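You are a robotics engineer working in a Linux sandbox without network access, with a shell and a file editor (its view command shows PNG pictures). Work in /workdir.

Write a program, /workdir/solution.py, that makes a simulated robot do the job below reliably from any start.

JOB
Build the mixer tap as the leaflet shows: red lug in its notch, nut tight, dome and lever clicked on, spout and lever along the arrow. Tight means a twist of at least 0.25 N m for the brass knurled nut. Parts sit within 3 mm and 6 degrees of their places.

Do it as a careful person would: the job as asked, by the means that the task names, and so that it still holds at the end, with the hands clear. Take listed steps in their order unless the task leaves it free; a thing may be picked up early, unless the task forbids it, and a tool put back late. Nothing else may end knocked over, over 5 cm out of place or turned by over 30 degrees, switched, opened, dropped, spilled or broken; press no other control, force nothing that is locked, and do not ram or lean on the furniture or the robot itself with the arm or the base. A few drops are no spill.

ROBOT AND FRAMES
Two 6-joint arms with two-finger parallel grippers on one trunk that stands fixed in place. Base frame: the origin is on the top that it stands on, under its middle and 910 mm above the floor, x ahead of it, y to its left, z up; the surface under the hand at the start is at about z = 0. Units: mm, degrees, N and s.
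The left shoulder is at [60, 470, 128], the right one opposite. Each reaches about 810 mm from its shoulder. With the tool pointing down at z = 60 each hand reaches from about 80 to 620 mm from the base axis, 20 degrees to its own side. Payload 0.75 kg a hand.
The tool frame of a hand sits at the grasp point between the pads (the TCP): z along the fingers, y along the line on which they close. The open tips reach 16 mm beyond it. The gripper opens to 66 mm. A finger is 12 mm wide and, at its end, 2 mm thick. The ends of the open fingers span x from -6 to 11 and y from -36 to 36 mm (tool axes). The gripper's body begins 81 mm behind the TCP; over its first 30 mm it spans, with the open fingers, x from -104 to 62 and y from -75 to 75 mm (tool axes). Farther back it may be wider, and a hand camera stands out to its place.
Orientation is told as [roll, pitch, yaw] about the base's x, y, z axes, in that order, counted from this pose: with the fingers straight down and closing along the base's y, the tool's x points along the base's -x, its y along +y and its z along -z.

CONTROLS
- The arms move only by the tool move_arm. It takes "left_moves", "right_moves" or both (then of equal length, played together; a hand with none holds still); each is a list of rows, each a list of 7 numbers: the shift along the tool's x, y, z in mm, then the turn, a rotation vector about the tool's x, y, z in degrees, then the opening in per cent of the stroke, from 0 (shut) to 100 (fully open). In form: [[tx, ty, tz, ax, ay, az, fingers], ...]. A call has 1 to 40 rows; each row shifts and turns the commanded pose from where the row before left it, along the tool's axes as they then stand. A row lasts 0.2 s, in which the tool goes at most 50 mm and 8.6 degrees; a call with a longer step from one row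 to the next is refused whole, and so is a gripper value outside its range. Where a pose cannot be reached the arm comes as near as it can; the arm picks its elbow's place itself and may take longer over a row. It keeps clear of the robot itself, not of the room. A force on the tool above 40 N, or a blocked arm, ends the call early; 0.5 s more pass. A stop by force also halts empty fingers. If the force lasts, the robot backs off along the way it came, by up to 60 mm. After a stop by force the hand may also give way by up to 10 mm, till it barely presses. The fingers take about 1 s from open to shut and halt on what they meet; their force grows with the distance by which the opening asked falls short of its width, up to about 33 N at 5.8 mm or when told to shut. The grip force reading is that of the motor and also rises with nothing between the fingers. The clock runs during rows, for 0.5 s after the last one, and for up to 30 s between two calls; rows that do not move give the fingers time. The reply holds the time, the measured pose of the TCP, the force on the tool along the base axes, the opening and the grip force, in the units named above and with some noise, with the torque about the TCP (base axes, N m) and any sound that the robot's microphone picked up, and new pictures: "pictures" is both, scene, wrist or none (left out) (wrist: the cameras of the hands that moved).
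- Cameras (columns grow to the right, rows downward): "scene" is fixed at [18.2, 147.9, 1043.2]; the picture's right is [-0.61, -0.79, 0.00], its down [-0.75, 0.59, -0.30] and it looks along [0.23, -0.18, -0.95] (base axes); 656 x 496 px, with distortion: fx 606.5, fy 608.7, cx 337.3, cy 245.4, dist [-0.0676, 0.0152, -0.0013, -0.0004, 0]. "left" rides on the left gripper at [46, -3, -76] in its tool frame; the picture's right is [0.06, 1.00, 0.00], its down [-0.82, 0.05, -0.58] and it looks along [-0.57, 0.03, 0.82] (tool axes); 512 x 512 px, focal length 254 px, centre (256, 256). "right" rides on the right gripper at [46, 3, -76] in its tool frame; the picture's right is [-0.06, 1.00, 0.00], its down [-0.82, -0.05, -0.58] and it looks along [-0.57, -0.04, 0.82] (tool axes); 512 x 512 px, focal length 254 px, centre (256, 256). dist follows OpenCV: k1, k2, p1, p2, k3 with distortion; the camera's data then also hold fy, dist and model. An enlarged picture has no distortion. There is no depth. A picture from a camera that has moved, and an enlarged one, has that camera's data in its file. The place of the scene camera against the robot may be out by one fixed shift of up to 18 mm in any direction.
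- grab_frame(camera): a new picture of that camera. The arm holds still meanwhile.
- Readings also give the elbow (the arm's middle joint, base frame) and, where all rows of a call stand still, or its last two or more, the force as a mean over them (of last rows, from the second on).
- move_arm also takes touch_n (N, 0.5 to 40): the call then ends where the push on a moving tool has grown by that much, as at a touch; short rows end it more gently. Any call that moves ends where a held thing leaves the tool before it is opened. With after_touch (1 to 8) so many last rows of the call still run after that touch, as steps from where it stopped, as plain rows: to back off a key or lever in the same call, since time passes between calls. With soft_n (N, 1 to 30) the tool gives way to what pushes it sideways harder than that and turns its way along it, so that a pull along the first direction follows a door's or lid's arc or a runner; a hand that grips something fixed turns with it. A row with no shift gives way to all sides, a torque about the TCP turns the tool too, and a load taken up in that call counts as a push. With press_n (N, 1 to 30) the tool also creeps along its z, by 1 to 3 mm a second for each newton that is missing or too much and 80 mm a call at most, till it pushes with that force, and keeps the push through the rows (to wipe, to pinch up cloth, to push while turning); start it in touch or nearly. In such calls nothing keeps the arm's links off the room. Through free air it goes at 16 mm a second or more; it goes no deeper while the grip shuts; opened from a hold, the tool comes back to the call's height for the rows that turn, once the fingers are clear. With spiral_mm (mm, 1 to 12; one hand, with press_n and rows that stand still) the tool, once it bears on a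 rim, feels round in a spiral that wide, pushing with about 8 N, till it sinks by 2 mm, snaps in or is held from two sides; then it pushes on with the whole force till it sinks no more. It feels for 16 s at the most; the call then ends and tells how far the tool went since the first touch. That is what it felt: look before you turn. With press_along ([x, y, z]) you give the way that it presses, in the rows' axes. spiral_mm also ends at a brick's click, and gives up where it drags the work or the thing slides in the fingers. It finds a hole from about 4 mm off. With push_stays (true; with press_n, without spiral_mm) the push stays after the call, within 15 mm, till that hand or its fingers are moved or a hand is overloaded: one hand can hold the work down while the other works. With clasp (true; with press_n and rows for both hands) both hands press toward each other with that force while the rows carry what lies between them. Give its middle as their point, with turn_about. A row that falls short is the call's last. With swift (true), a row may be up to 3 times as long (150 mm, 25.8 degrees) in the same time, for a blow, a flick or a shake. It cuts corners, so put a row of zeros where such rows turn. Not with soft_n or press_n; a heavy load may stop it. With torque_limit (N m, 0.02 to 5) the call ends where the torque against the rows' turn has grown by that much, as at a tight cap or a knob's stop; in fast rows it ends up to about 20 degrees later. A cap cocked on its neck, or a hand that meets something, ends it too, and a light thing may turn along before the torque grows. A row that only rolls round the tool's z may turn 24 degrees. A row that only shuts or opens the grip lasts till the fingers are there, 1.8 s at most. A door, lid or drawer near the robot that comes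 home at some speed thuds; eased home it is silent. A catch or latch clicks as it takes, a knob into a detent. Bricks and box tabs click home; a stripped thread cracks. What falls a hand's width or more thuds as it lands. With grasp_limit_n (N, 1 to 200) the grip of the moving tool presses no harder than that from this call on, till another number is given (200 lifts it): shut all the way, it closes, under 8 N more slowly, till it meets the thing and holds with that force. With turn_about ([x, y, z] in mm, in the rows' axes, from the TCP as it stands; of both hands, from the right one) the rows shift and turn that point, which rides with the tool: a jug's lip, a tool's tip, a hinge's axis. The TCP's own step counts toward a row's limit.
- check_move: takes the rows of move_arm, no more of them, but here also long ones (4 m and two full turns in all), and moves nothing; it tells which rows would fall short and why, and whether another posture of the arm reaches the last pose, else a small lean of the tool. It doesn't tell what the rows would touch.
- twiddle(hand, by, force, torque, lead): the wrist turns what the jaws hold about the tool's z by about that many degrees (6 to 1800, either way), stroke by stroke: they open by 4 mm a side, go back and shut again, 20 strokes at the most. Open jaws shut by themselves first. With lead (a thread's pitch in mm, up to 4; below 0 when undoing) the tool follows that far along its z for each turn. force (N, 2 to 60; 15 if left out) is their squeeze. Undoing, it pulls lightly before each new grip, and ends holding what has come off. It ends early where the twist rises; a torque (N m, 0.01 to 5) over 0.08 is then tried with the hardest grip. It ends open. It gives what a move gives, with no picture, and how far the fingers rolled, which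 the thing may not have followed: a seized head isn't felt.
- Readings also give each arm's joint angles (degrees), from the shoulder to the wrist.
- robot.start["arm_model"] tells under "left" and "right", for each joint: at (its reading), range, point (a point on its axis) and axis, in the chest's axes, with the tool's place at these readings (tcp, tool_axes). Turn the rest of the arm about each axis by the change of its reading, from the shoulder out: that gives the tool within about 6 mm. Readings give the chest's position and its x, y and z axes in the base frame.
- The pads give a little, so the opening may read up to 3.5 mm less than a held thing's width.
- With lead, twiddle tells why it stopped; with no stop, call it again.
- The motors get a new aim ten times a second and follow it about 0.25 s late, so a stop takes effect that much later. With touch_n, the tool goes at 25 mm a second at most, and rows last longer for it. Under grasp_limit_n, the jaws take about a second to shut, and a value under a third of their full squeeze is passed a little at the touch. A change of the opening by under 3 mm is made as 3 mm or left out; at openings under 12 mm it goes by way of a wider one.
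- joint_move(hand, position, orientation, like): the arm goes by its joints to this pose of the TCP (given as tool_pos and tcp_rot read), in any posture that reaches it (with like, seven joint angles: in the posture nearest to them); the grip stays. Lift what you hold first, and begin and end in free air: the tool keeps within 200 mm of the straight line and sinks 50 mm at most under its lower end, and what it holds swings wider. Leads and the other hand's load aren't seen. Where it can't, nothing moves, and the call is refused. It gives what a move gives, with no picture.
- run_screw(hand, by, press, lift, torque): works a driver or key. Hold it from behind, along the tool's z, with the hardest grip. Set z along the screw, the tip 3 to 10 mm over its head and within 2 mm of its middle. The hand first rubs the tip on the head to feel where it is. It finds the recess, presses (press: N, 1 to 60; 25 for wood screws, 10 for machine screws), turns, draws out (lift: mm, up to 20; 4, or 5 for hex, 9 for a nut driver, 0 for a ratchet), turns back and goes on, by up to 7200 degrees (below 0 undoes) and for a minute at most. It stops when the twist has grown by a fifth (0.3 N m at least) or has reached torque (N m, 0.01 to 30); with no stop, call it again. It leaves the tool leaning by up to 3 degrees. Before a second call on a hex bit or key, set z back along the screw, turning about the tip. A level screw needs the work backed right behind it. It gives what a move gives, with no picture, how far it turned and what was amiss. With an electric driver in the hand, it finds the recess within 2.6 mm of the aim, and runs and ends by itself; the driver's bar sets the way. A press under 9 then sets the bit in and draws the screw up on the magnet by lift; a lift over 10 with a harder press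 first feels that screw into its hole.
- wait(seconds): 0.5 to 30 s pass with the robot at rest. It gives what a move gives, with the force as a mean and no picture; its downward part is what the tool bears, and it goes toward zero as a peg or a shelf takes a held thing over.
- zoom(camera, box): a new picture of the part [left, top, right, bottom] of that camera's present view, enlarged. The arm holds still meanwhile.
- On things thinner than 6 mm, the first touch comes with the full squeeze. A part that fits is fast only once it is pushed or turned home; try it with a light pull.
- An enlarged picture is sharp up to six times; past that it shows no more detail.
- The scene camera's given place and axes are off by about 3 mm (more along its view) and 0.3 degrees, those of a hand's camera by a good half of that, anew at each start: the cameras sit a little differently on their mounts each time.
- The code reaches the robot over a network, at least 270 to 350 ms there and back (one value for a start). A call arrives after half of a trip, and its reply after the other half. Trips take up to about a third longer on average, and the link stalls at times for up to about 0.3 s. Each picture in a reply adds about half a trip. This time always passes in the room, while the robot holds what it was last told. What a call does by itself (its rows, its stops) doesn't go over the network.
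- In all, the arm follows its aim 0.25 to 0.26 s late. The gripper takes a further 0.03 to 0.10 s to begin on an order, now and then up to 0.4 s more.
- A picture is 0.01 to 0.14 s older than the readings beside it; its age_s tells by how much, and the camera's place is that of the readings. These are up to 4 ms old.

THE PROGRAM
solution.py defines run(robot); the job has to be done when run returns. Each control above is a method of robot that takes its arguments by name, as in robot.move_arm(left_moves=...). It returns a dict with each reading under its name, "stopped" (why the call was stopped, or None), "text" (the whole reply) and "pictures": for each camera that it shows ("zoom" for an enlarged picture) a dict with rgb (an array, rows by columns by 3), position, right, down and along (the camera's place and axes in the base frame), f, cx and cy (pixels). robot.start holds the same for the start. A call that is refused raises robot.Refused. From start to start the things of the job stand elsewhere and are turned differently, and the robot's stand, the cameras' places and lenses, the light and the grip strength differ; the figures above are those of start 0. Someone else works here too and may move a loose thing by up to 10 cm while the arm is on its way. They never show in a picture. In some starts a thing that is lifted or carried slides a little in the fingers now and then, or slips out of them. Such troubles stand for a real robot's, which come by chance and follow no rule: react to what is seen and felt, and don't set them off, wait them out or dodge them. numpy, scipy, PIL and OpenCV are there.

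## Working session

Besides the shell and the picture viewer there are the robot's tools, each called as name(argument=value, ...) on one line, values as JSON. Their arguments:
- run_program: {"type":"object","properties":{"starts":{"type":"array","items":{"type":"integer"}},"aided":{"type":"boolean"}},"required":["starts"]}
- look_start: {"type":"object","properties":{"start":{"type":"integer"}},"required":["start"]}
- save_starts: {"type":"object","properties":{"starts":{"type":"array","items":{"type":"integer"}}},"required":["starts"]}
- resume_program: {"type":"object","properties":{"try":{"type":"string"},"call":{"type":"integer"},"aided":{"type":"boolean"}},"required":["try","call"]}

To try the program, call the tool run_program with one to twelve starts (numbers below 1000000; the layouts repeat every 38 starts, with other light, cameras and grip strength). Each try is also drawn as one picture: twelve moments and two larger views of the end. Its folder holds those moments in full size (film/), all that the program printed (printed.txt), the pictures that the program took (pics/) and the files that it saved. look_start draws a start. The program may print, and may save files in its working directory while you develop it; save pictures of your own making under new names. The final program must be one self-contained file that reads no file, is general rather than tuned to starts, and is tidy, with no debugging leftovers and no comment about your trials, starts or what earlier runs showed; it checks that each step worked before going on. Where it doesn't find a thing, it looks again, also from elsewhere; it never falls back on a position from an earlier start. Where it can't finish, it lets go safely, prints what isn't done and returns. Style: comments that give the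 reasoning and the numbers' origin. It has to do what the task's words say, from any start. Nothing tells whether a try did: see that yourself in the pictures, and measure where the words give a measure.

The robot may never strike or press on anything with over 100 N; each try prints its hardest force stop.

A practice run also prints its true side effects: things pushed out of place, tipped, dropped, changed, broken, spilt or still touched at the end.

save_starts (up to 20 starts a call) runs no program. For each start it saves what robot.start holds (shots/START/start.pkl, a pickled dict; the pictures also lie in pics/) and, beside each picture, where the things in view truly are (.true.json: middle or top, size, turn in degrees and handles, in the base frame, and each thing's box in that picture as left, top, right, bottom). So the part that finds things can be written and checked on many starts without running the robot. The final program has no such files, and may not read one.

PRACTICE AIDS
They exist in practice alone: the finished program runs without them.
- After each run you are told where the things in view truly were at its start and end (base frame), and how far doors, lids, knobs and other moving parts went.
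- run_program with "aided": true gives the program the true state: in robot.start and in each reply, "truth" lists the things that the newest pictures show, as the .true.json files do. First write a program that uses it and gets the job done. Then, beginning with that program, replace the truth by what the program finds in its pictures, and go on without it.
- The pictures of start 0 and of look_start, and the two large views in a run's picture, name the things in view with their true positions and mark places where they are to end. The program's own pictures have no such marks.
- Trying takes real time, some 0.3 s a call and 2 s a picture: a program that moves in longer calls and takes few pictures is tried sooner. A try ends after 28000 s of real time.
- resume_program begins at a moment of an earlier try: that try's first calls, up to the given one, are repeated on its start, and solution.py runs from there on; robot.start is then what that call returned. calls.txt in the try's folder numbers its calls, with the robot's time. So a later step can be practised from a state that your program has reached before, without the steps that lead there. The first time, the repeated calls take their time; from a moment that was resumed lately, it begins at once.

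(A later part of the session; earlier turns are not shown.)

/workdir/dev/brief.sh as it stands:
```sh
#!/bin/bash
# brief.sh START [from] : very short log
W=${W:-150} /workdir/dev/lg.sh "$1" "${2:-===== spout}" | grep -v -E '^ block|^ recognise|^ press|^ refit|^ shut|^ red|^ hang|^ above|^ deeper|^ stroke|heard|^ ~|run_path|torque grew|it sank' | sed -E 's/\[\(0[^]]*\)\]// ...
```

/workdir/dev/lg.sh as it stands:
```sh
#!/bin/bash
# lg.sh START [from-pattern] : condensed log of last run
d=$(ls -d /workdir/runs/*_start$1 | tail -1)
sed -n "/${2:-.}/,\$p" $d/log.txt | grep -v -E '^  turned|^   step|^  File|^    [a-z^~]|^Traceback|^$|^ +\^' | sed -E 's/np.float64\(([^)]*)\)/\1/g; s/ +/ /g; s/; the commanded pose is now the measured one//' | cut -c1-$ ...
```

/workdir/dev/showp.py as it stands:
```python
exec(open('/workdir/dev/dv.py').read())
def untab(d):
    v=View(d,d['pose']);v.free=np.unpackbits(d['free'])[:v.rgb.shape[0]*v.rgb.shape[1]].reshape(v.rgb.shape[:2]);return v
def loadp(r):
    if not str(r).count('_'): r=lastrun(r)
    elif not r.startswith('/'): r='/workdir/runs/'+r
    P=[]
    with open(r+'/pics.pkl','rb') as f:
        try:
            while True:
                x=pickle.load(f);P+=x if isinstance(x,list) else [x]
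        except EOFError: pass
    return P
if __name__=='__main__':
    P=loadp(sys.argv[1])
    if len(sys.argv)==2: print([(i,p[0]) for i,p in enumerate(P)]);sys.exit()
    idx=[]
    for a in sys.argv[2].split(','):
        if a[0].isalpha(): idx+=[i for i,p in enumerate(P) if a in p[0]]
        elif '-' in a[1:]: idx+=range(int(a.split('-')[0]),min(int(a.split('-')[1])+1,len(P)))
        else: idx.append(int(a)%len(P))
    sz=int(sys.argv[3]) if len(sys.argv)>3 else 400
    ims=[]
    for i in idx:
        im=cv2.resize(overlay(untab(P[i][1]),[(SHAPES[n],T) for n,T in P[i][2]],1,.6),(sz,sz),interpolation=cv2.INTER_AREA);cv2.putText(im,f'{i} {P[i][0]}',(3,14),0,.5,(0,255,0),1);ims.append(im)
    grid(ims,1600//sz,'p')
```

```bash
cd /workdir; for s in 64 65 66 67 68 69; do echo "#### $s"; W=130 dev/brief.sh $s | grep -v -E '^ click' ; done 2>&1 | head -330
```

```text
#### 64
===== spout 199.1 126.8
choose spout 7.58 ('right', 19.4, 'lean', 73, 'way', 4.0)
check spout 0.54  [ 0.56 -0.49 66.52 4.98 6.19 -85.17]
stroke spout 85 143.24 ('right', 'lean', 0.0, 'arc', 85)
check spout 0.57  [-0.86 -1.85 7.11 -1.49 0.96 0.43]
===== cartridge 210.6 337.4
choose cartridge 0.15 ('left', 35.2, 'lean', 8, 'way', 0)
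check cartridge 0.47  [ 0.04 -0. 64.36 -0.41 0.17 2.91]
===== nut 393.5 344.0
choose nut 1.69 ('left', 48.7, 'lean', 8, 'way', 0)
 !! t=451.0 gap=46.4 F=[-3.7 1.3 7.2] T=[0.03 0.05 0.06] None ['the left tool went since the first touch: [1.3, 0.9, -0.4]']
check nut 0.48  [ -0.08 1.03 85.29 -0.97 1.9 -151.71]
stroke nut -300 353.07 ('right', 'lean', 0.0, 'arc', -300)
check nut 0.55  [ -0.53 -0.86 78.72 1.14 1.42 162.49]
===== dome 473.0 675.8
choose dome 0.2 ('left', 55.2, 'lean', 8, 'way', 0)
 !! t=698.4 gap=0.0 F=[-0.8 1.5 -0.2] T=[-0.03 0.03 -0.02] stopped in row 5 (left hand): the held thing left the tool []
TROUBLE Trouble('stopped in row 5 (left hand): the held thing left the tool')
inspect dome 0.21 0.21 437 mid [258. 304. 25.] tilt 81 yaw -5
inspect dome 0.67 0.67 404 mid [306. 101. 36.] tilt 89 yaw -151
choose dome 11.63 ('right', 55.2, 'lean', 65, 'way', 0)
check dome 0.45  [ -0.15 0.01 63.41 -0.23 0.01 -45.01]
stroke dome 0 60.0 ('right', 'lean', 0.0, 'arc', 0)
check dome 0.53  [ -0.42 -0.31 61.96 -0.53 0.29 -44.9 ]
===== lever 751.5 864.9
choose lever 2.52 ('left', 45, 'lean', 8, 'way', 0)
TROUBLE Missing('lever')
inspect lever 0.1 0.18 710 mid [437. 211. 15.] tilt 173 yaw -91
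inspect lever 0.5 0.55 1068 mid [357. 259. 26.] tilt 2 yaw -94
choose lever 2.35 ('left', 45, 'lean', 8, 'way', 0)
 !! t=940.6 gap=18.6 F=[ 0.2 -0.6 -1.8] T=[-0.08 0. 0. ] stopped in row 5 (left hand): the held thing left the tool []
TROUBLE Trouble('stopped in row 5 (left hand): the held thing left the tool')
inspect lever 0.62 0.65 1061 mid [359. 263. 27.] tilt 2 yaw -91
choose lever 2.69 ('left', 45, 'lean', 10, 'way', 0)
check lever 0.49  [ 0.24 1.16 118.35 0.81 0.93 0.15]
check spout 0.41  [ 0.18 0.05 7.07 0.26 -0.68 0.81]
#### 65
===== spout 199.1 124.2
choose spout 9.19 ('right', 19.4, 'lean', 86, 'way', 0)
check spout 0.53  [-1.12 1.06 66.25 1.5 8.44 -0.25]
stroke spout 0 59.82 ('right', 'lean', 0.0, 'arc', 0)
check spout 0.54  [ 0.22 -0.19 7.93 -0.31 -0.28 0.87]
===== cartridge 209.9 337.1
choose cartridge 10.24 ('left', 35.2, 'lean', 32, 'way', 3.5)
 !! t=356.5 gap=57.1 F=[-1.3 -0.9 1.9] T=[ 0.06 -0.07 0.11] None ["left hand out of reach, approached as far as the arm can: row 5
TROUBLE Trouble('the robot keeps its arm from going there')
inspect cartridge 0.65 0.69 811 mid [ 92. 291. 18.] tilt 89 yaw 91
choose cartridge 10.31 ('left', 35.2, 'lean', 45, 'way', 3.3)
 !! t=384.9 gap=57.1 F=[0.4 0.3 1.8] T=[ 0.02 -0.09 0.05] None ["left hand out of reach, approached as far as the arm can: row 4 (
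TROUBLE Trouble('the robot keeps its arm from going there')
inspect cartridge 0.71 0.73 835 mid [ 91. 291. 19.] tilt 88 yaw 92
choose cartridge 12.95 ('left', 35.2, 'lean', 55, 'way', 3.3)
choose cartridge aside 6.26 ('left', 35.2, 'lean', 60, 'way', 0)
 !! t=411.7 gap=57.1 F=[-0.9 -1. 1.9] T=[ 0.06 -0.05 0.07] None ["left hand out of reach, approached as far as the arm can: row 3 
TROUBLE Trouble('the robot keeps its arm from going there')
inspect cartridge 0.64 0.69 785 mid [ 92. 291. 18.] tilt 89 yaw 92
choose cartridge 13.26 ('left', 35.2, 'lean', 55, 'way', 3.3)
choose cartridge aside 7.78 ('left', 35.2, 'lean', 60, 'way', 0)
 !! t=435.0 gap=57.1 F=[-1. -0.5 2.1] T=[ 0.07 -0.05 0.08] None ["left hand out of reach, approached as far as the arm can: row 4 
TROUBLE Trouble('the robot keeps its arm from going there')
inspect cartridge 0.68 0.72 837 mid [ 92. 291. 18.] tilt 89 yaw 91
choose cartridge 17.37 ('left', 35.2, 'lean', 78, 'way', 3.2)
choose cartridge aside 10.41 ('left', 35.2, 'lean', 90, 'way', 9.6)
inspect cartridge 0.54 0.61 685 mid [ 92. 289. 18.] tilt 90 yaw -76
choose cartridge 10.94 ('left', 35.2, 'lean', 45, 'way', 3.3)
check cartridge 0.48  [-0.51 0.2 71.87 -2.98 0.13 30.93]
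choose cartridge 0.01 ('right', 35.2, 'lean', 0, 'way', 0)
 !! t=580.4 gap=11.3 F=[ 0. 0.2 -1.3] T=[ 0.01 -0.1 -0.04] stopped in row 5 (right hand): the held thing left the tool []
TROUBLE Trouble('stopped in row 5 (right hand): the held thing left the tool')
check cartridge 0.55  [-0.24 -0.77 71.09 -3.66 1.47 32.92]
choose cartridge 0.02 ('right', 35.2, 'lean', 0, 'way', 0)
check cartridge 0.52  [-0.78 -0.2 63.98 0.41 0.44 0.46]
===== nut 556.9 638.8
choose nut 1.95 ('left', 48.7, 'lean', 25, 'way', 0)
 !! t=666.1 gap=0.0 F=[-1.4 0.5 0.4] T=[ 0. -0.06 -0.02] stopped in row 4 (left hand): the held thing left the tool []
TROUBLE Trouble('stopped in row 4 (left hand): the held thing left the tool')
inspect nut 0.69 0.69 804 mid [275. 406. 14.] tilt 180 yaw -90
choose nut inf None
choose nut aside 16.33 ('left', 48.7, 'lean', 150, 'way', 8.7)
 !! t=724.8 gap=0.0 F=[ 1. -0.4 1.4] T=[-0.09 -0.01 -0.06] stopped in row 18 (left hand): the held thing left the tool []
TROUBLE Trouble('stopped in row 18 (left hand): the held thing left the tool')
inspect nut 0.65 0.65 806 mid [287. 480. 14.] tilt 179 yaw -90
choose nut inf None
choose nut aside 16.3 ('left', 48.7, 'lean', 150, 'way', 8.7)
inspect nut 0.72 0.72 632 mid [282. 477. 24.] tilt 90 yaw -180
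choose nut 4.68 ('left', 48.7, 'lean', 32, 'way', 0)
check nut 0.6  [-0.11 -0.21 84.65 0.17 -0.11 14.99]
stroke nut -300 352.98 ('right', 'lean', 0.0, 'arc', -300)
check nut 0.63  [ -1.19 0.11 82.1 0.6 -0.1 173.96]
===== dome 902.7 1103.2
choose dome 2.1 ('right', 55.2, 'lean', 25, 'way', 0)
check dome 0.47  [-0.31 -0.22 63.19 0.68 -0.45 60.23]
===== lever 902.7 1162.7
choose lever 4.46 ('left', 45, 'lean', 32, 'way', 0)
check lever 0.6  [ -0.35 1.06 119.1 0.41 -0.43 -0.13]
stroke lever 0 59.96 ('right', 'lean', 0.0, 'arc', 0)
check lever 0.54  [ -1.35 0.59 117.79 0.12 -0.1 2.09]
check spout 0.5  [-0.44 -0.13 8.53 -0.83 0.02 0.41]
#### 66
===== spout 200.2 125.6
choose spout 0.57 ('right', 54.4, 'lean', 0, 'way', 0)
check spout 0.5  [ 0.28 1.63 8.3 1.52 -0.44 0.16]
===== cartridge 208.3 269.9
choose cartridge 5.58 ('left', 35.2, 'lean', 32, 'way', 0)
check cartridge 0.58  [-0.75 0.03 65.09 -0.03 0.2 0.92]
===== nut 349.4 283.1
choose nut 4.5 ('left', 48.7, 'lean', 32, 'way', 0)
 !! t=414.6 gap=46.0 F=[-0.1 -1.2 6.5] T=[ 0.2 0.02 -0.07] None ['the left tool went since the first touch: [0.3, 1.3, -0.9]']
check nut 0.58  [ -0.29 -0.03 85.47 0.36 -0.25 165.99]
stroke nut -300 353.19 ('right', 'lean', 0.0, 'arc', -300)
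check nut 0.57  [ -0.46 -0.07 80.03 -0.31 -0.31 163.03]
===== dome 442.1 637.0
choose dome 3.07 ('left', 55.2, 'lean', 35, 'way', 0)
check dome 0.6  [ 0.41 -0.08 64.94 0.51 -0.29 -150.38]
stroke dome 0 60.0 ('right', 'lean', 0.0, 'arc', 0)
check dome 0.5  [ -0.26 -0.04 63.18 -0.02 0.54 -150.46]
===== lever 704.2 739.8
choose lever 4.78 ('left', 45, 'lean', 32, 'way', 0)
check lever 0.54  [ -0.46 -0.61 119.88 -0.66 0.54 0.59]
stroke lever 0 59.7 ('right', 'lean', 0.0, 'arc', 0)
check lever 0.55  [ -1.25 -0.89 117.31 0.51 0.02 0.12]
check spout 0.45  [-0.13 -0.17 9.12 -0.75 0.19 -0.46]
#### 67
===== spout 247.0 237.7
check spout 0.2  [ 1.01 -1.23 13.57 -0.38 -0.5 -148.87]
inspect spout 0.08 0.19 1315 mid [ 293. -288. 18.] tilt 79 yaw -21
inspect spout 0.09 0.2 1086 mid [ 311. -296. 72.] tilt 87 yaw 160
inspect spout 0.03 0.05 1087 mid [ 328. -258. 26.] tilt 97 yaw -173
inspect spout 0.03 0.05 1304 mid [ 420. -250. 82.] tilt 103 yaw -117
inspect spout 0.2 0.38 1281 mid [ 321. -298. 34.] tilt 92 yaw 160
choose spout 4.16 ('right', 19.4, 'lean', 70, 'way', 0)
TROUBLE Missing('spout')
inspect spout 0.22 0.32 1128 mid [ 319. -300. 36.] tilt 90 yaw 161
choose spout 4.13 ('right', 19.4, 'lean', 70, 'way', 0)
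TROUBLE Missing('spout')
inspect spout 0.23 0.37 1319 mid [ 322. -301. 36.] tilt 90 yaw 161
choose spout 4.13 ('right', 19.4, 'lean', 70, 'way', 0)
check spout 0.5  [-0.73 0.46 52.75 1.23 4.49 -0.03]
stroke spout 0 58.34 ('right', 'lean', 8.0, 'arc', 0)
check spout 0.42  [ 0.08 0.25 9.41 0.63 -0.65 0.97]
===== cartridge 463.2 689.5
choose cartridge 6.22 ('left', 35.2, 'lean', 32, 'way', 0)
check cartridge 0.53  [-0.53 -0.28 65.22 0.12 -0.09 0.78]
===== nut 774.5 703.1
choose nut 4.06 ('left', 48.7, 'lean', 32, 'way', 0)
 !! t=843.6 gap=46.2 F=[-1.3 0.3 6.7] T=[ 0.11 0.03 -0.09] None ['the left tool went since the first touch: [0.6, -0.1, -0.4]']
check nut 0.45  [-0.69 -0.26 86.08 0.42 1.12 42.29]
stroke nut -300 352.61 ('right', 'lean', 0.0, 'arc', -300)
check nut 0.47  [-0.52 -0.59 79.83 -0.27 0.28 94.89]
===== dome 868.0 1078.5
choose dome 2.73 ('left', 55.2, 'lean', 32, 'way', 0)
check dome 0.49  [ -0.2 -0.25 65.24 0.4 0.02 -74.86]
stroke dome 0 58.39 ('right', 'lean', 8.0, 'arc', 0)
check dome 0.37  [ -0.16 0.2 63.01 1.13 0.44 -75.31]
===== lever 1157.0 1197.8
choose lever 4.24 ('left', 45, 'lean', 32, 'way', 0)
check lever 0.52  [ -0.72 0.36 119.99 0.64 -0.46 -0.68]
stroke lever 0 57.48 ('right', 'lean', 8.0, 'arc', 0)
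check lever 0.38  [ -2.83 1.51 118.34 1.09 0.23 -0.73]
check spout 0.33  [-0.13 -0.18 7.49 -0.01 -0.53 -0.08]
#### 68
===== spout 201.8 127.8
choose spout 9.78 ('right', 19.4, 'lean', 82, 'way', 4.0)
check spout 0.72  [ -0.59 0.51 56.98 2.47 5.31 -90.94]
stroke spout 91 149.19 ('right', 'lean', 0.0, 'arc', 91)
check spout 0.49  [ 0.24 0.03 9.07 0.22 0.05 -0.69]
===== cartridge 212.7 361.9
choose cartridge 0.39 ('left', 35.2, 'lean', 0, 'way', 0)
 !! t=383.4 gap=11.1 F=[ 0.9 -0.2 -0.8] T=[-0.05 -0.08 0.03] stopped in row 6 (left hand): the held thing left the tool []
TROUBLE Trouble('stopped in row 6 (left hand): the held thing left the tool')
inspect cartridge 0.55 0.58 803 mid [280. 172. 39.] tilt 0 yaw -179
choose cartridge 0.39 ('left', 35.2, 'lean', 0, 'way', 0)
check cartridge 0.6  [-0.03 0.27 64.29 0.1 0. -1.59]
===== nut 443.7 369.0
choose nut 1.29 ('left', 48.7, 'lean', 0, 'way', 0)
 !! t=506.2 gap=46.2 F=[-1. 2.3 7.5] T=[0.11 0.17 0.04] None ['the left tool went since the first touch: [0.1, -0.3, -0.2]']
check nut 0.68  [ 0.12 -0.18 84.91 -0.04 0.21 -60.15]
stroke nut -300 353.07 ('left', 'lean', 0.0, 'arc', -300)
check nut 0.69  [ 0.17 -0.19 80.34 -0.13 -0.02 174.41]
===== dome 736.5 369.0
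choose dome 0.63 ('left', 55.2, 'lean', 10, 'way', 0)
check dome 0.56  [ 0.13 -0.43 63.28 -0.14 0.25 59.72]
===== lever 796.1 369.0
choose lever 2.21 ('left', 45, 'lean', 0, 'way', 0)
check lever 0.58  [ 0.12 0.93 118.13 1.03 -0.04 1.61]
check spout 0.44  [ 0.12 0.2 7.62 0.11 -0.36 0.35]
#### 69
===== spout 202.1 128.0
choose spout 3.71 ('right', 19.4, 'lean', 53, 'way', 0)
 !! t=272.3 gap=20.4 F=[0.9 0.1 1.7] T=[0.25 0.01 0.07] None ['the right tool went since the first touch: [-2.1, 0.1, -7.3]']
TROUBLE Missing('spout')
inspect spout 0.44 0.57 1387 mid [ 285. -200. 65.] tilt 0 yaw -4
choose spout 3.73 ('right', 19.4, 'lean', 53, 'way', 0)
check spout 0.59  [-0.43 0.13 65.74 1.53 6.79 2.72]
stroke spout -3 56.04 ('left', 'lean', 8.0, 'arc', -3)
check spout 0.54  [-0.36 0.71 9.25 0.44 -0.32 -1.62]
===== cartridge 456.5 404.3
choose cartridge 0.02 ('left', 35.2, 'lean', 0, 'way', 0)
check cartridge 0.62  [ 0.17 0.4 63.93 0.02 0.62 -1.13]
===== nut 514.8 404.3
choose nut 1.21 ('left', 48.7, 'lean', 0, 'way', 0)
 !! t=579.1 gap=46.3 F=[-0.7 0.2 7.2] T=[-0.11 -0.03 -0.07] None ['the left tool went since the first touch: [-0.9, 1.7, -1.3]']
check nut 0.62  [ -0.07 0.21 86.9 -4.17 5.87 -30.97]
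choose nut 0.13 ('left', 48.7, 'lean', 8, 'way', 0)
 !! t=647.1 gap=46.1 F=[-1.3 2.4 7.1] T=[ 0.06 0.12 -0.06] None ['the left tool went since the first touch: [0.1, -0.2, -0.1]']
check nut 0.67  [ 0.19 0.01 84.5 -0.16 0.14 -30.44]
stroke nut -300 352.75 ('left', 'lean', 0.0, 'arc', -300)
check nut 0.69  [ 0.18 0.06 79.73 -0.37 0.08 -107.48]
===== dome 913.0 404.3
choose dome 0.02 ('left', 55.2, 'lean', 0, 'way', 0)
check dome 0.61  [ 0.27 0.23 62.75 -0.06 0.3 -31.41]
===== lever 968.6 404.3
choose lever 1.85 ('left', 45, 'lean', 0, 'way', 0)
TROUBLE Missing('lever')
inspect lever 0.05 0.05 714 mid [429. 306. 24.] tilt 158 yaw 66
inspect lever 0.63 0.66 1072 mid [326. 285. 25.] tilt 1 yaw 72
choose lever 2.01 ('left', 45, 'lean', 0, 'way', 0)
check lever 0.6  [ 0.9 0.2 117.32 -0.16 -0.41 -1.21]
check spout 0.44  [-0.18 0.44 8.05 -0.04 -0.78 -1.71]
```

View /workdir/runs/030_start67/film.png

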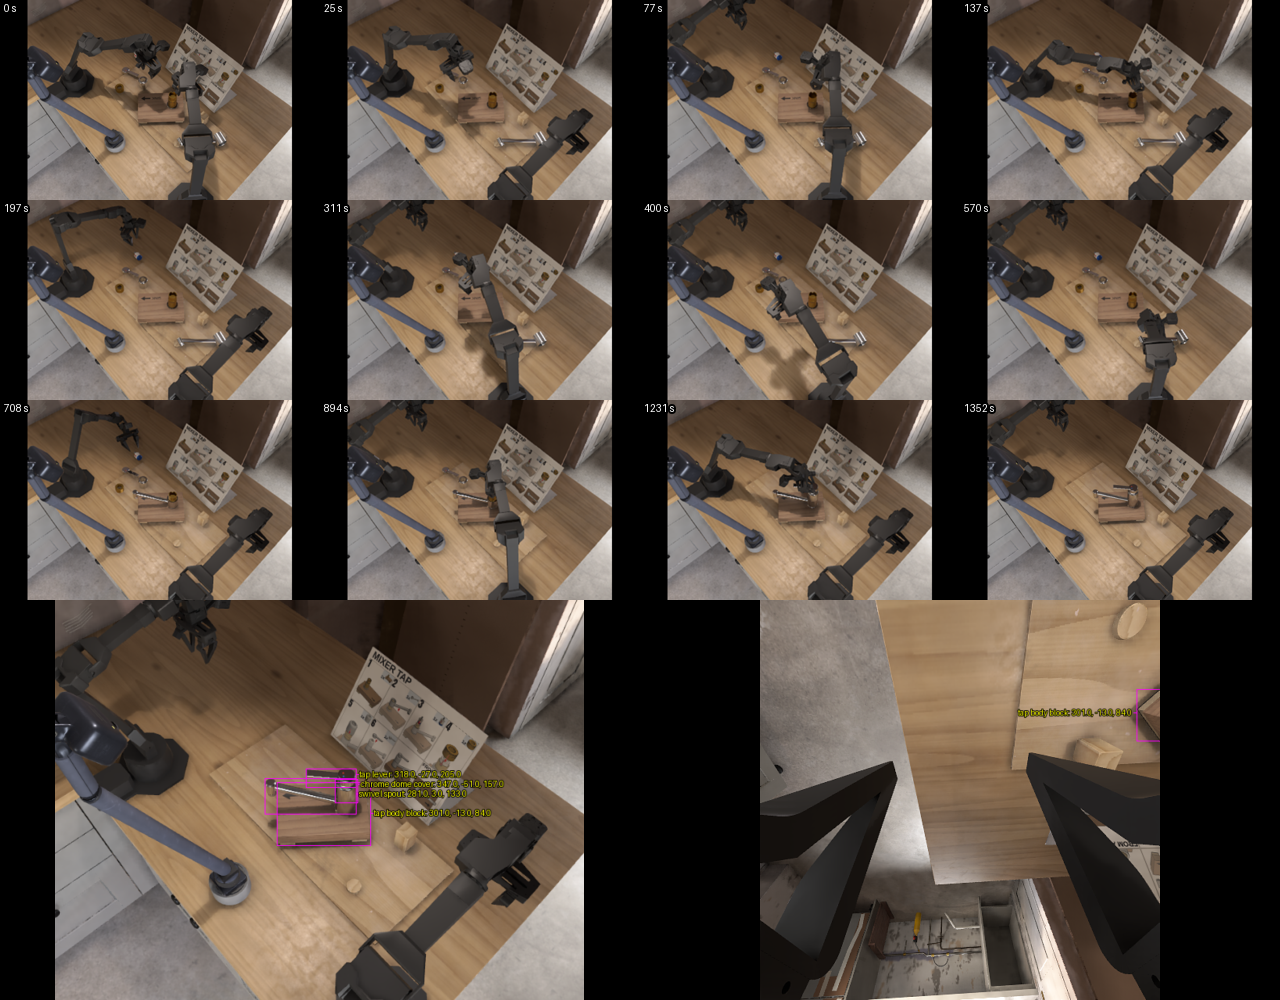

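```bash
cd /workdir && W=200 dev/lg.sh 67 | sed -n '1,75p' | grep -v '^ block'; python3 dev/showp.py 67 | cut -c1-1500
```

```text
spot block 0.39 [341.04 -62.77 66. 0. 0. 144. ]
left seat [-0.33 -0.65 0.4 0.09 0.36 0.24] 0.72
spot block 0.34 [337.09 -52.65 66. 0. 0. 138. ]
right seat [-0.16 0.44 -1.74 -0.1 0.3 -0.19] 0.71
calibrated [346.21 -60.49 67.09 -1.16 -0.32 138.13] [1.47 0.76 0.83 0.94 1.61 0.7 1.17 1.25] [ 0.41 0.21 -0.38 -2.11 -0.4 -6.17] [-0.51 -0.32 0.04 -0.73 0.48 -0.13]
 recognise spout [(0.2, 71), (0.19, 79), (0.12, 94), (0.03, 89), (0.03, 109), (0.03, 89)]
inspect spout 0.11 0.19 1048 mid [ 309. -286. 23.] tilt 80 yaw 158
 recognise spout [(0.19, 3), (0.19, 3), (0.1, 3), (0.09, 174), (0.09, 174), (0.05, 172)]
inspect spout 0.05 0.19 1491 mid [300. 249. 66.] tilt 4 yaw 122
 recognise spout [(0.08, 90), (0.06, 67), (0.05, 84), (0.05, 97)]
inspect spout 0.05 0.08 943 mid [495. -97. 23.] tilt 90 yaw 88
 recognise spout [(0.2, 2), (0.2, 2), (0.12, 175), (0.12, 174)]
inspect spout 0.05 0.13 1304 mid [388. 253. 64.] tilt 176 yaw 59
 recognise nut [(0.59, 1), (0.59, 2), (0.59, 2), (0.59, 2), (0.59, 1), (0.59, 1), (0.59, 1), (0.59, 2), (0.59, 1)]
inspect nut 0.59 0.59 999 mid [223. 246. 22.] tilt 1 yaw -90
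 recognise dome [(0.49, 0), (0.49, 0), (0.49, 0), (0.49, 0), (0.48, 0), (0.48, 0), (0.48, 1), (0.47, 1), (0.46, 2)]
inspect dome 0.49 0.49 643 mid [344. 180. 37.] tilt 0 yaw -91
 recognise cartridge [(0.57, 88), (0.57, 88), (0.57, 88), (0.57, 88), (0.57, 88), (0.57, 88), (0.57, 88), (0.57, 88), (0.57, 88)]
 red 0.54
inspect cartridge 0.48 0.54 795 mid [466. 387. 17.] tilt 89 yaw -11
 recognise lever [(0.33, 84), (0.32, 80), (0.27, 104), (0.27, 89), (0.26, 75), (0.26, 76), (0.25, 76), (0.24, 62), (0.24, 115)]
inspect lever 0.22 0.25 636 mid [ 293. -274. 26.] tilt 77 yaw -47
 recognise lever [(0.51, 143), (0.51, 152), (0.5, 151), (0.5, 154), (0.5, 149), (0.5, 149), (0.5, 150), (0.5, 151), (0.49, 150)]
inspect lever 0.45 0.5 1081 mid [341. 294. 24.] tilt 2 yaw -79
post [(0.34, array([ 412., -222., 15.])), (0.34, array([ 412., -222., 15.])), (0.18, array([ 412., -181., 14.]))]
===== spout 247.0 237.7
check spout 0.2 [(0.24, 590), (0.15, 273), (0.17, 118)] [ 1.01 -1.23 13.57 -0.38 -0.5 -148.87]
 recognise spout [(0.19, 79), (0.16, 92), (0.11, 93), (0.07, 93), (0.03, 79), (0.02, 104)]
inspect spout 0.08 0.19 1315 mid [ 293. -288. 18.] tilt 79 yaw -21
 recognise spout [(0.2, 86), (0.15, 102), (0.12, 66), (0.04, 115), (0.03, 79), (0.02, 87)]
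inspect spout 0.09 0.2 1086 mid [ 311. -296. 72.] tilt 87 yaw 160
 recognise spout [(0.11, 103), (0.08, 101), (0.05, 95), (0.04, 94)]
inspect spout 0.03 0.05 1087 mid [ 328. -258. 26.] tilt 97 yaw -173
 recognise spout [(0.05, 103), (0.04, 85)]
inspect spout 0.03 0.05 1304 mid [ 420. -250. 82.] tilt 103 yaw -117
 recognise spout [(0.38, 92), (0.35, 92), (0.15, 75), (0.05, 86), (0.05, 86), (0.04, 95)]
inspect spout 0.2 0.38 1281 mid [ 321. -298. 34.] tilt 92 yaw 160
choose spout 4.16 ('right', 19.4, 'lean', 70, 'way', 0)
 refit spout 0.39 260 1 [-0.48 -0.65 0.13 -1.26 0.98 1.32]
 shut spout t=485.7 gap=20.5 F=[-0.3 0.5 2.2] T=[ 0.13 0.13 -0.05]
 refit spout 0.25 91 3 [-4.19 -1.18 -0.72 -1.64 1.76 -1.32]
<run_path>.Missing: spout
TROUBLE Missing('spout')
 recognise spout [(0.31, 89), (0.07, 95)]
inspect spout 0.22 0.32 1128 mid [ 319. -300. 36.] tilt 90 yaw 161
choose spout 4.13 ('right', 19.4, 'lean', 70, 'way', 0)
 refit spout 0.46 250 1 [-0.03 1.18 1.67 0.45 1.31 0.77]
 shut spout t=530.0 gap=20.5 F=[-1.2 0.8 5.5] T=[-0.05 0.07 -0.08]
 refit spout 0.26 89 3 [-0.65 -1.18 -3.37 -2.15 -0.32 -1.85]
<run_path>.Missing: spout
TROUBLE Missing('spout')
 recognise spout [(0.36, 90), (0.07, 105)]
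inspect spout 0.23 0.37 1319 mid [ 322. -301. 36.] tilt 90 yaw 161
choose spout 4.13 ('right', 19.4, 'lean', 70, 'way', 0)
 refit spout 0.42 262 1 [ 0.86 -0.29 1.2 -0.21 1.51 0.94]
 shut spout t=567.7 gap=20.5 F=[-0.2 1.4 4. ] T=[-0.02 0.07 -0.12]
 refit spout 0.29 81 3 [-0.15 -0.82 -0.58 -1.39 0.46 0.24]
 refit spout 0.5 81 1 [ 0.42 -0.42 0.45 1.13 -0.5 1.27]
 above [ 0.66 0.01 96.26 -0.06 0.34 0.22] t=593.1 gap=20.5 F=[ 0. -2.3 -3.8] T=[ 0.02 -0.01 0.02]
 press 3 {} [ 1.04 0.72 77.75 0.32 -0.15 -0.36] t=596.4 gap=20.5 F=[-0.2 0.1 -1.8] T=[-0.07 0. -0.14]
 refit spout 0.51 80 1 [ 0.9 -0.2 -0.42 0. -0.01 0.08]
 hang [ 1.94 0.51 77.33 0.32 -0.15 -0.29] t=596.4 gap=20.5 F=[-0.2 0.1 -1.8] T=[-0.07 0. -0.14]
 refit spout 0.43 81 1 [ 0.23 -0.34 0.15 -0.37 0.14 -0.1 ]
 hang [ 1.61 0.78 59.58 0.12 0.15 0.01] t=599.0 gap=20.5 F=[-0.9 -0.3 -0.7] T=[-0.08 -0.02 -0.15]
[(0, 'insp spout'), (1, 'insp spout'), (2, 'insp spout'), (3, 'insp spout'), (4, 'insp spout'), (5, 'insp spout'), (6, 'insp spout'), (7, 'insp spout'), (8, 'insp nut'), (9, 'insp nut'), (10, 'insp dome'), (11, 'insp dome'), (12, 'insp cartridge'), (13, 'insp cartridge'), (14, 'insp lever'), (15, 'insp lever'), (16, 'insp lever'), (17, 'insp lever'), (18, 'block'), (19, 'block'), (20, 'check spout'), (21, 'check spout'), (22, 'insp spout'), (23, 'insp spout'), (24, 'insp spout'), (25, 'insp spout'), (26, 'insp spout'), (27, 'insp spout'), (28, 'insp spout'), (29, 'insp spout'), (30, 'insp spout'), (31, 'insp spout'), (32, 'refit spout'), (33, 'refit spout'), (34, 'insp spout'), (35, 'insp spout'), (36, 'refit spout'), (37, 'refit spout'), (38, 'insp spout'), (39, 'insp spout'), (40, 'refit spout'), (41, 'refit spout'), (42, 'block'), (43, 'refit spout'), (44, 'block'), (45, 'refit spout'), (46, 'refit spout'), (47, 'block'),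 (48, 'block'), (49, 'check spout'), (50, 'check spout'), (51, 'refit spout'), (52, 'block'), (53, 'block'), (54, 'check spout'), (55, 'check spout'), (56, 'refit cartridge'), (57, 'refit cartridge'), (58, 'refit cartridge'), (59, 'block'), (60, 'block'), (61, 'block'), (62, 'check cartridge'), (63, 'check cartridge'), (64, 'refit nut'), (65, 'refit nut'), (66, 'refit nut'), (67, 'block'), (68, 'block'), (69, 'block'), (70, 'check nut'), (71, 'check nut'), (72, 'refit nut'), (73, 'refit nut'), (74, 'refit nut'), (75, 'refit nut'), (76, 'block'), (77, 'bloc
```

```bash
cd /workdir && python3 dev/showp.py 67 0,1,22,23,30,31,32,33,34,35,36,37 400
```

```text
(no output)
```

View /workdir/v/p.png

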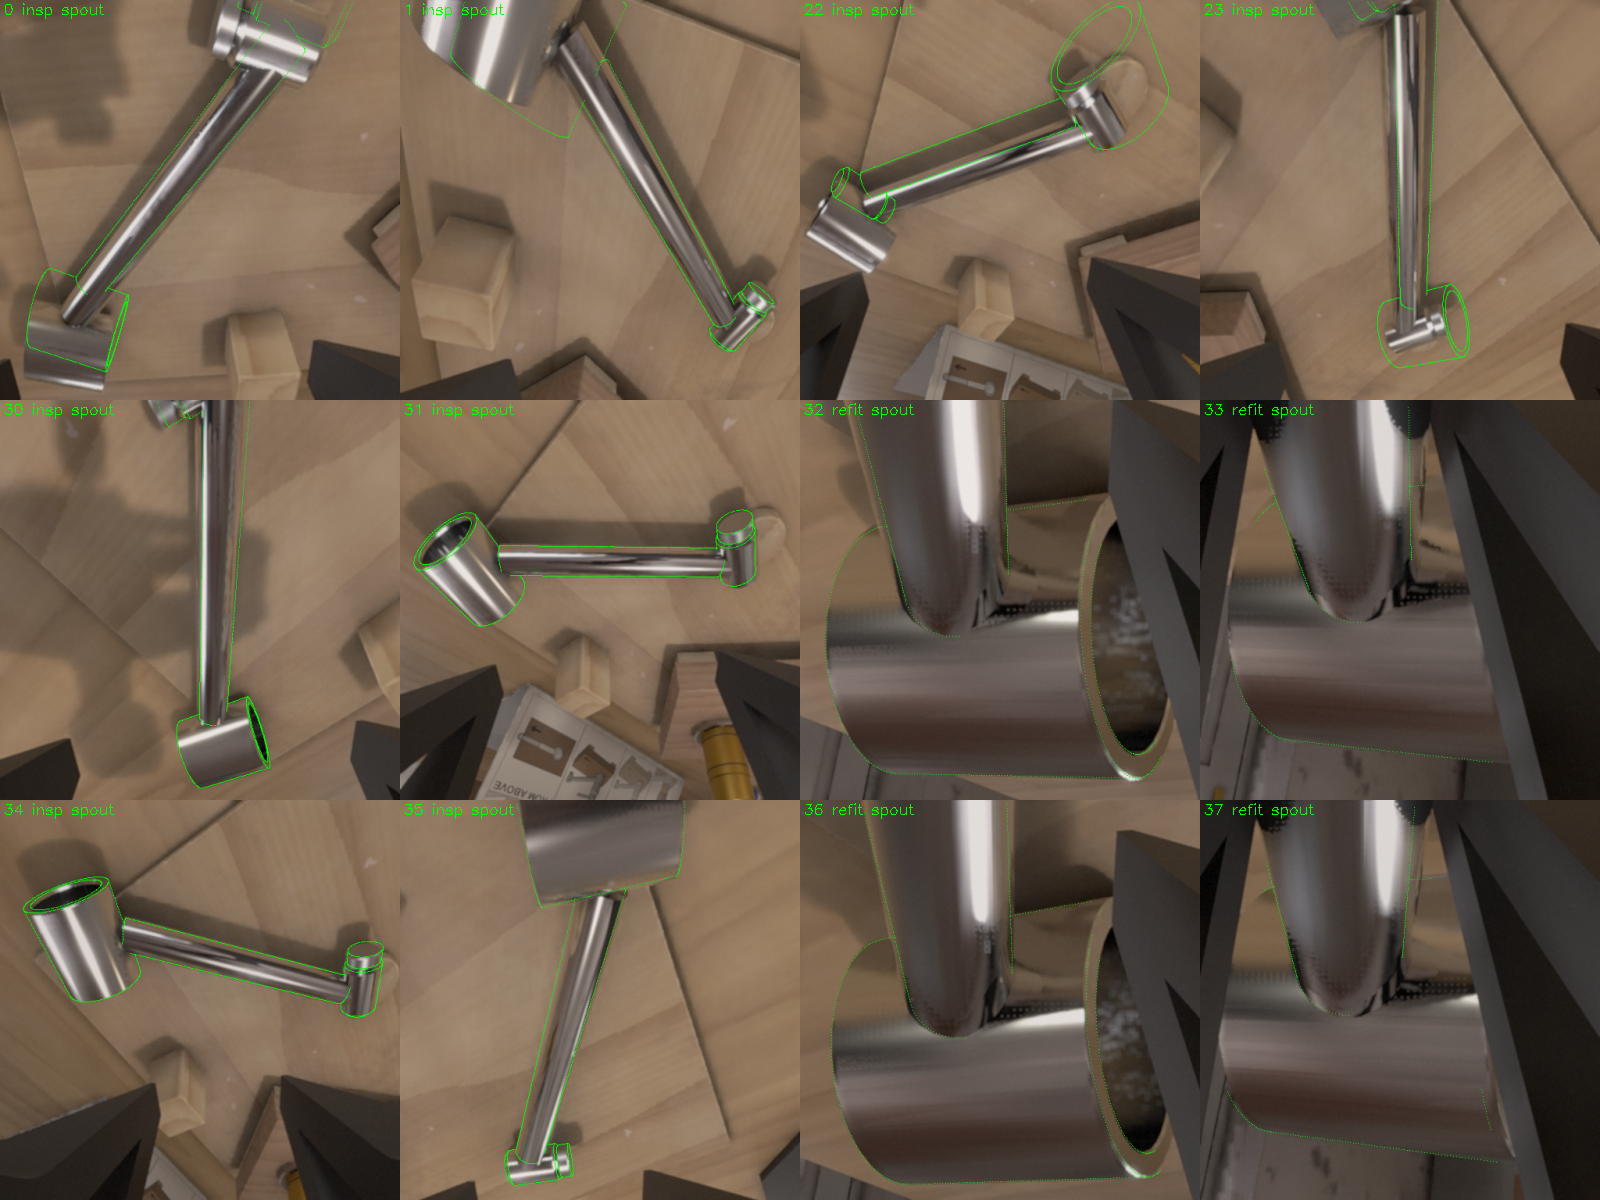

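```bash
cd /workdir && cat src/c_fit.py src/b_shape.py
```

```text
# ---------------------------------------------------------------------------------------------
# Pictures, and fitting a shape's edges to them
# ---------------------------------------------------------------------------------------------
def sample(image, pixels):
    """Image values at pixel coordinates; a pixel's middle is half a unit from its corner."""
    at = (pixels - 0.5).astype(np.float32)
    return cv2.remap(image, at[..., 0], at[..., 1], cv2.INTER_LINEAR,
                     borderMode=cv2.BORDER_REPLICATE)


class View:
    """A pinhole picture. pose is the camera's (x right, y down, z ahead); free marks the pixels
    that the fingers do not cover."""

    def __init__(self, picture, pose=None):
        self.rgb, self.f = picture["rgb"], float(picture["f"])
        self.centre = np.array([picture["cx"], picture["cy"]], float)
        self.size = np.array(self.rgb.shape[1::-1])
        self.pose = pose if pose is not None else frame_zx(
            picture["position"], picture["along"], picture["right"])
        self.free = np.ones(self.rgb.shape[:2], np.uint8)
        self.slopes = {}

    def project(self, points):
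        local = carry(inv(self.pose), points)
        return self.centre + self.f * local[..., :2] / np.maximum(local[..., 2:], 1.0)

    def rays(self, pixels):
        flat = (np.asarray(pixels, float) - self.centre) / self.f
        return np.concatenate([flat, np.ones_like(flat[..., :1])], -1) @ self.pose[:3, :3].T

    def on_level(self, pixels, z):
        rays = self.rays(pixels)
        return self.pose[:3, 3] + rays * (z - self.pose[2, 3]) / np.minimum(rays[..., 2:], -1e-3)

    def shows(self, pixels):
        at = np.clip(pixels, 0, self.size - 1).astype(int)
        inside = ((pixels > 2) & (pixels < self.size - 2)).all(-1)
        return inside & (self.free[at[..., 1], at[..., 0]] > 0)

    def without(self, shapes):
        """The same picture with these placed shapes masked, 4 mm generous."""
        view = copy.copy(self)
        view.free = self.free.copy()
        for shape in shapes:
            points = (skin_of([shape])[:, None] + 4 * np.vstack([np.eye(3), -np.eye(3)])).reshape(-1, 3)
            if carry(inv(self.pose), points)[:, 2].min() > 20:
                cv2.fillConvexPoly(view.free, cv2.convexHull(self.project(points).astype(np.int32)), 0)
        return view

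    def slope(self, blur):
        """Gradients of the logarithm of each colour: alike in light and in shadow. The 25 grey
        levels added keep the grain of dark places small. They are kept in thousandths."""
        if blur not in self.slopes:
            smooth = cv2.GaussianBlur(np.log(self.rgb.astype(np.float32) + 25), (0, 0), blur)
            self.slopes[blur] = [np.round(cv2.Sobel(smooth, -1, k, 1 - k, scale=2500 * blur / 8)).astype(np.int16)
                                 for k in (1, 0)]
        return self.slopes[blur]

    def edge_evidence(self, pixels, normals, blur):
        """0 to 1: how clearly an edge runs across these normals. The steps in the wood's grain
        are about 0.02 to 0.05 in the logarithm, those at a part's rim mostly over 0.15."""
        gx, gy = (sample(g, pixels) / np.float32(1000) for g in self.slope(blur))
        nx, ny = normals[..., :1], normals[..., 1:]
        across, along = (np.sqrt((g ** 2).mean(-1)) for g in (gx * nx + gy * ny, gx * ny - gy * nx))
        step = np.maximum(across - 1.5 * along, 0)
        return step, step ** 2 / (step ** 2 + 0.09 ** 2)


class Fit:
    """A fitted pose; the share of the edges in view that was found (score; weakest is that of the
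    shape that fits worst); their length (seen, mm) and their share of all edges that face the
    cameras (shown); and the covariance of a shift and turn in the shapes' own axes."""

    def __init__(self, pose, score=0.0, weakest=0.0, seen=0.0, shown=0.0, cov=None):
        self.pose, self.score, self.weakest, self.seen = pose, score, weakest, seen
        self.cov = np.eye(6) * 1e4 if cov is None else cov
        # For ranking: a blade laid along some straight edge lacks its hub, a scrap in view says little.
        self.merit = np.sqrt(score * weakest * shown)


def _search_lines(shapes, pose, view, reach, step, others):
    """Edges that lie within reach (mm) to either side of the shape's edges. Gives their offsets
    (mm) and strengths, each line's weight, how a twist of the pose moves it, the size of a
    pixel there and the number of its shape; and the weight of all lines, in view or not."""
    camera = inv(pose) @ view.pose
    eye = camera[:3, 3]
    points, tangents, weights, owners = seen_edges(shapes, eye, step)
    there = carry(pose, points)
    pixels = view.project(there)
    keep = view.shows(pixels) & ((points - eye) @ camera[:3, 2] > 20)
    keep &= ~hidden_by(others, there, view.pose[:3, 3])
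    if keep.sum() < 4:
        return None
    across = np.cross(unit(points - eye), tangents)
    weights = weights * np.linalg.norm(across, axis=1)
    points, pixels, across = points[keep], pixels[keep], unit(across[keep])
    in_picture = across @ camera[:3, :2]
    scale = view.f / ((points - eye) @ camera[:3, 2]) / np.linalg.norm(in_picture, axis=1)
    normals = unit(in_picture)
    wide = max(reach * np.median(scale), 2.5)
    blur = 0.9 if wide < 14 else 1.6 if wide < 40 else 2.8
    gap = blur * 0.7
    offsets = np.arange(-np.ceil(wide / gap) - 1, np.ceil(wide / gap) + 2) * gap
    spots = pixels[:, None] + offsets[:, None] * normals[:, None]
    size, evidence = view.edge_evidence(spots, normals[:, None], blur)
    left, mid, right = size[:, :-2], size[:, 1:-1], size[:, 2:]
    strength = evidence[:, 1:-1] * ((mid > left) & (mid >= right) & view.shows(spots[:, 1:-1]))
    peak = offsets[1:-1] + gap * np.clip(
        (right - left) / np.maximum(2 * (2 * mid - left - right), 1e-6), -0.5, 0.5)
    best = np.argsort(-strength, 1)[:, :5]
    moves = np.hstack([across, np.radians(np.cross(points, across))])
    return (np.take_along_axis(peak, best, 1) / scale[:, None],
            np.take_along_axis(strength, best, 1), weights[keep], moves, 1 / scale, owners[keep], weights)


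def fit_shape(shapes, views, start, cov, reach=6.0, step=2.0, others=(), guesses=24, slack=0.12):
    """Fit the pose of the shapes to the views, from a start that is up to reach (mm) off.

    cov is the doubt in the start, as a covariance of a shift and turn in the shapes' axes.
    others are placed shapes that may stand in the way; slack (mm) is how far views may disagree.
    Each search line keeps several edges; many guesses settle among them, the best one goes on."""
    firm = np.linalg.inv(cov)
    random = np.random.default_rng(0)
    pose, result = start, Fit(start)
    reaches = [reach]
    while reaches[-1] > max(1.0, 4 * slack):
        reaches.append(reaches[-1] / 2.2)
    for reach in reaches + reaches[-1:]:
        lines = [_search_lines(shapes, pose, view, reach, step, others) for view in views]
        lines = [found for found in lines if found is not None]
        if not lines:
            return Fit(pose)
        offset, strength, weight, moves, pixel, owner, whole = (np.concatenate(part) for part in zip(*lines))
        shown = weight.sum() / whole.sum() * len(lines) / len(views)
        # Errors are shared along an edge, so about 12 mm of it count as one measurement.
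        weight = weight * step / 12.0
        pull = untwist(inv(pose) @ start)
        loose = firm + (moves.T * weight) @ moves / weight.sum() * 6 / (reach * 0.6) ** 2
        trials = random.multivariate_normal(np.zeros(6), np.linalg.inv(loose),
                                            guesses if reach > 1.0 else 1)
        trials[0] = 0
        for blur in np.geomspace(reach / 3, reach / 8, 6):
            sigma = np.hypot(np.hypot(blur, slack), 0.45 * pixel)
            miss = offset - (trials @ moves.T)[..., None]
            like = strength * np.exp(-0.5 * (miss / sigma[:, None]) ** 2)
            total = like.sum(-1)
            trust = weight / sigma ** 2 / (total + 0.3)
            normal = (moves.T * (trust * total)[:, None]) @ moves + firm
            push = (trust * (like * miss).sum(-1)) @ moves + (pull - trials) @ firm
            merit = (np.log(np.minimum(total, 1) + 0.3) @ weight
                     - 0.5 * (((trials - pull) @ firm) * (trials - pull)).sum(1))
            trials = trials + np.linalg.solve(normal, push[..., None])[..., 0]
        best = np.argmax(merit)
        pose = pose @ twist(trials[best])
        found, lengths = (12.0 * np.bincount(owner, w) for w in (like[best].max(-1) * weight, weight))
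        score = found.sum() / lengths.sum()
        weakest = np.min(found / np.maximum(lengths, 1), where=lengths > 80, initial=score)
        result = Fit(pose, score, weakest, lengths.sum(), shown, np.linalg.inv(normal[best]))
        result.parts=[(round(float(a/max(b,1)),2),int(b)) for a,b in zip(found,lengths)]  #DBG
    return result


# ---------------------------------------------------------------------------------------------
# Shapes: they tell which edges a camera sees, and which lines of sight they block
# ---------------------------------------------------------------------------------------------
SKIN = 0.3  # solids are thinned by this much, so that they do not hide their own edges


def _span(start, along, low, high):
    """Stretch of t in which start + t * along lies between low and high."""
    along = np.where(np.abs(along) < 1e-9, 1e-9, along)
    a, b = (low - start) / along, (high - start) / along
    return np.minimum(a, b), np.maximum(a, b)


def _span_round(start, along, radius):
    """Stretch of t in which the line lies within the radius of the z axis."""
    a = np.maximum((along[:, :2] ** 2).sum(1), 1e-12)
    b = (start[:, :2] * along[:, :2]).sum(1)
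    disc = b * b - a * ((start[:, :2] ** 2).sum(1) - radius ** 2)
    root = np.sqrt(np.maximum(disc, 0))
    return np.where(disc > 0, (-b - root) / a, 9.0), np.where(disc > 0, (-b + root) / a, -9.0)


def _outside(excess):
    """Signed distance to a solid, from how far a point lies beyond each pair of its faces."""
    return np.linalg.norm(np.maximum(excess, 0), axis=-1) + np.minimum(excess.max(-1), 0)


def _line(a, b, step):
    n = max(1, int(round(np.linalg.norm(b - a) / step)))
    return a + np.outer((np.arange(n) + 0.5) / n, b - a), np.tile(unit(b - a), (n, 1))


class Lathe:
    """Body of revolution about z. The outer and inner walls are rows of (radius, z, weight)
    from the foot up; the weight tells how surely the crease at that place shows in a picture."""

    def __init__(self, outer, inner=(), at=None, outline=1.0):
        self.at = np.eye(4) if at is None else at
        self.outline = outline
        outer, inner = np.array(outer, float), np.array(inner, float).reshape(-1, 3)
        if not len(inner):
            inner = np.array([(0, outer[0, 1], 0), (0, outer[-1, 1], 0)])
        self.walls = len(outer) - 1
        self.loop = np.vstack([outer, inner[::-1]])
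        run = np.roll(self.loop[:, :2], -1, 0) - self.loop[:, :2]
        self.normals = unit(np.column_stack([run[:, 1], -run[:, 0]]))
        levels = np.unique(self.loop[:, 1])
        self.rings = []
        for low, high in zip(levels, levels[1:]):
            ends = [low + 1e-3, high - 1e-3]
            self.rings.append((low + SKIN, high - SKIN,
                               np.interp(ends, inner[:, 1], inner[:, 0], 0, 0).max(),
                               np.interp(ends, outer[:, 1], outer[:, 0]).min()))

    def edges(self, eye, step):
        for i, (r, z, weight) in enumerate(self.loop):
            if r == 0:
                continue
            n = max(12, int(2 * np.pi * r / step))
            phi = (np.arange(n) + 0.5) * 2 * np.pi / n
            out = np.column_stack([np.cos(phi), np.sin(phi), np.zeros(n)])
            points = r * out + z * Z
            before, after = (((nr * out + nz * Z) * (eye - points)).sum(1) > 0
                             for nr, nz in self.normals[[i - 1, i]])
            weights = np.where(before & after, weight,
                               np.where(before | after, max(weight, self.outline / 2), 0))
            yield points, np.cross(Z, out), weights
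            nr, nz = self.normals[i]
            if i < self.walls and nr > 0.1:
                graze = (nr * r + nz * (z - eye[2])) / (nr * max(np.hypot(*eye[:2]), 1e-6))
                r2, z2 = self.loop[i + 1, :2]
                if abs(graze) < 1 and abs(z2 - z) > step / 2:
                    for sign in (1, -1):
                        side = heading(bearing(eye) + sign * np.degrees(np.arccos(graze)))
                        points, tangents = _line(r * side + z * Z, r2 * side + z2 * Z, step)
                        yield points, tangents, np.full(len(points), self.outline)

    def hides(self, points, eye):
        along = eye - points
        hidden = np.zeros(len(points), bool)
        for low, high, bore, radius in self.rings:
            if high > low:
                a, b = _span(points[:, 2], along[:, 2], low, high)
                c, d = _span_round(points, along, radius - SKIN)
                a, b = np.maximum(np.maximum(a, c), 0), np.minimum(np.minimum(b, d), 1)
                c, d = _span_round(points, along, bore + SKIN if bore else 0)
                hidden |= (a < b) & ((a < c) | (b > d))
        return hidden

    def distance(self, points):
        low, high = self.loop[:, 1].min(), self.loop[:, 1].max()
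        return _outside(np.stack([np.hypot(points[..., 0], points[..., 1]) - self.loop[:, 0].max(),
                                  np.abs(points[..., 2] - (low + high) / 2) - (high - low) / 2], -1))

    def skin(self):
        radii, levels = self.loop[:self.walls + 1, :2].T
        return [np.interp(z, levels, radii) * heading(a) + z * Z for a in range(0, 360, 45)
                for z in np.linspace(levels[0], levels[-1], 2 + int(np.ptp(levels) / 35))]


class Box:
    """Box between two corners."""

    def __init__(self, low, high, weight=1.0, at=None):
        self.at = np.eye(4) if at is None else at
        self.corners, self.weight = np.array([low, high], float), weight

    def edges(self, eye, step):
        facing = np.array([eye < self.corners[0], eye > self.corners[1]])
        for k in range(3):
            i, j = (k + 1) % 3, (k + 2) % 3
            for si, sj in ((0, 0), (0, 1), (1, 0), (1, 1)):
                if facing[si, i] or facing[sj, j]:
                    ends = self.corners.copy()
                    ends[:, i], ends[:, j] = self.corners[si, i], self.corners[sj, j]
                    points, tangents = _line(*ends, step)
                    crease = facing[si, i] and facing[sj, j]
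                    yield points, tangents, np.full(len(points), self.weight * (1 - 0.3 * crease))

    def hides(self, points, eye):
        a, b = _span(points, eye - points, self.corners[0] + SKIN, self.corners[1] - SKIN)
        return np.maximum(a.max(1), 0) < np.minimum(b.min(1), 1)

    def distance(self, points):
        return _outside(np.abs(points - self.corners.mean(0)) - np.ptp(self.corners, axis=0) / 2)

    def skin(self):
        return list(itertools.product(*self.corners.T))


class Wire:
    """A chain of edges that hides nothing. With a face, it is a mark seen from that side only."""

    def __init__(self, corners, weight=1.0, face=None):
        self.at = np.eye(4)
        self.corners, self.weight, self.face = np.array(corners, float), weight, face

    def edges(self, eye, step):
        if self.face is None or (eye - self.corners[0]) @ self.face > 0:
            for a, b in zip(self.corners, self.corners[1:]):
                points, tangents = _line(a, b, step)
                yield points, tangents, np.full(len(points), self.weight)

    def hides(self, points, eye):
        return np.zeros(len(points), bool)

    def distance(self, points):
        return np.full(points.shape[:-1], np.inf)

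    def skin(self):
        return list(self.corners[:1])


def placed(shapes, pose):
    """The same shapes, set at this pose."""
    shapes = [copy.copy(shape) for shape in shapes]
    for shape in shapes:
        shape.at = pose @ shape.at
    return shapes


def skin_of(shapes):
    """Some points all over the surface."""
    return np.vstack([carry(shape.at, shape.skin()) for shape in shapes])


def clear_of(shapes, points):
    """Each point's distance from the nearest of the shapes; below 0 inside."""
    return np.min([shape.distance(carry(inv(shape.at), points)) for shape in shapes], 0)


def hidden_by(shapes, points, eye):
    hidden = np.zeros(len(points), bool)
    for shape in shapes:
        back = inv(shape.at)
        hidden |= shape.hides(carry(back, points), carry(back, eye))
    return hidden


def seen_edges(shapes, eye, step):
    """Points on the edges that are seen from the eye, with their tangents, their weights and the
    numbers of their shapes."""
    found = [(carry(shape.at, p), t @ shape.at[:3, :3].T, w, np.full(len(w), k))
             for k, shape in enumerate(shapes) for p, t, w in shape.edges(carry(inv(shape.at), eye), step)]
    points, tangents, weights, owners = (np.concatenate(part) for part in zip(*found))
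    keep = weights > 0
    keep[keep] = ~hidden_by(shapes, points[keep], eye)
    return points[keep], tangents[keep], weights[keep], owners[keep]
```

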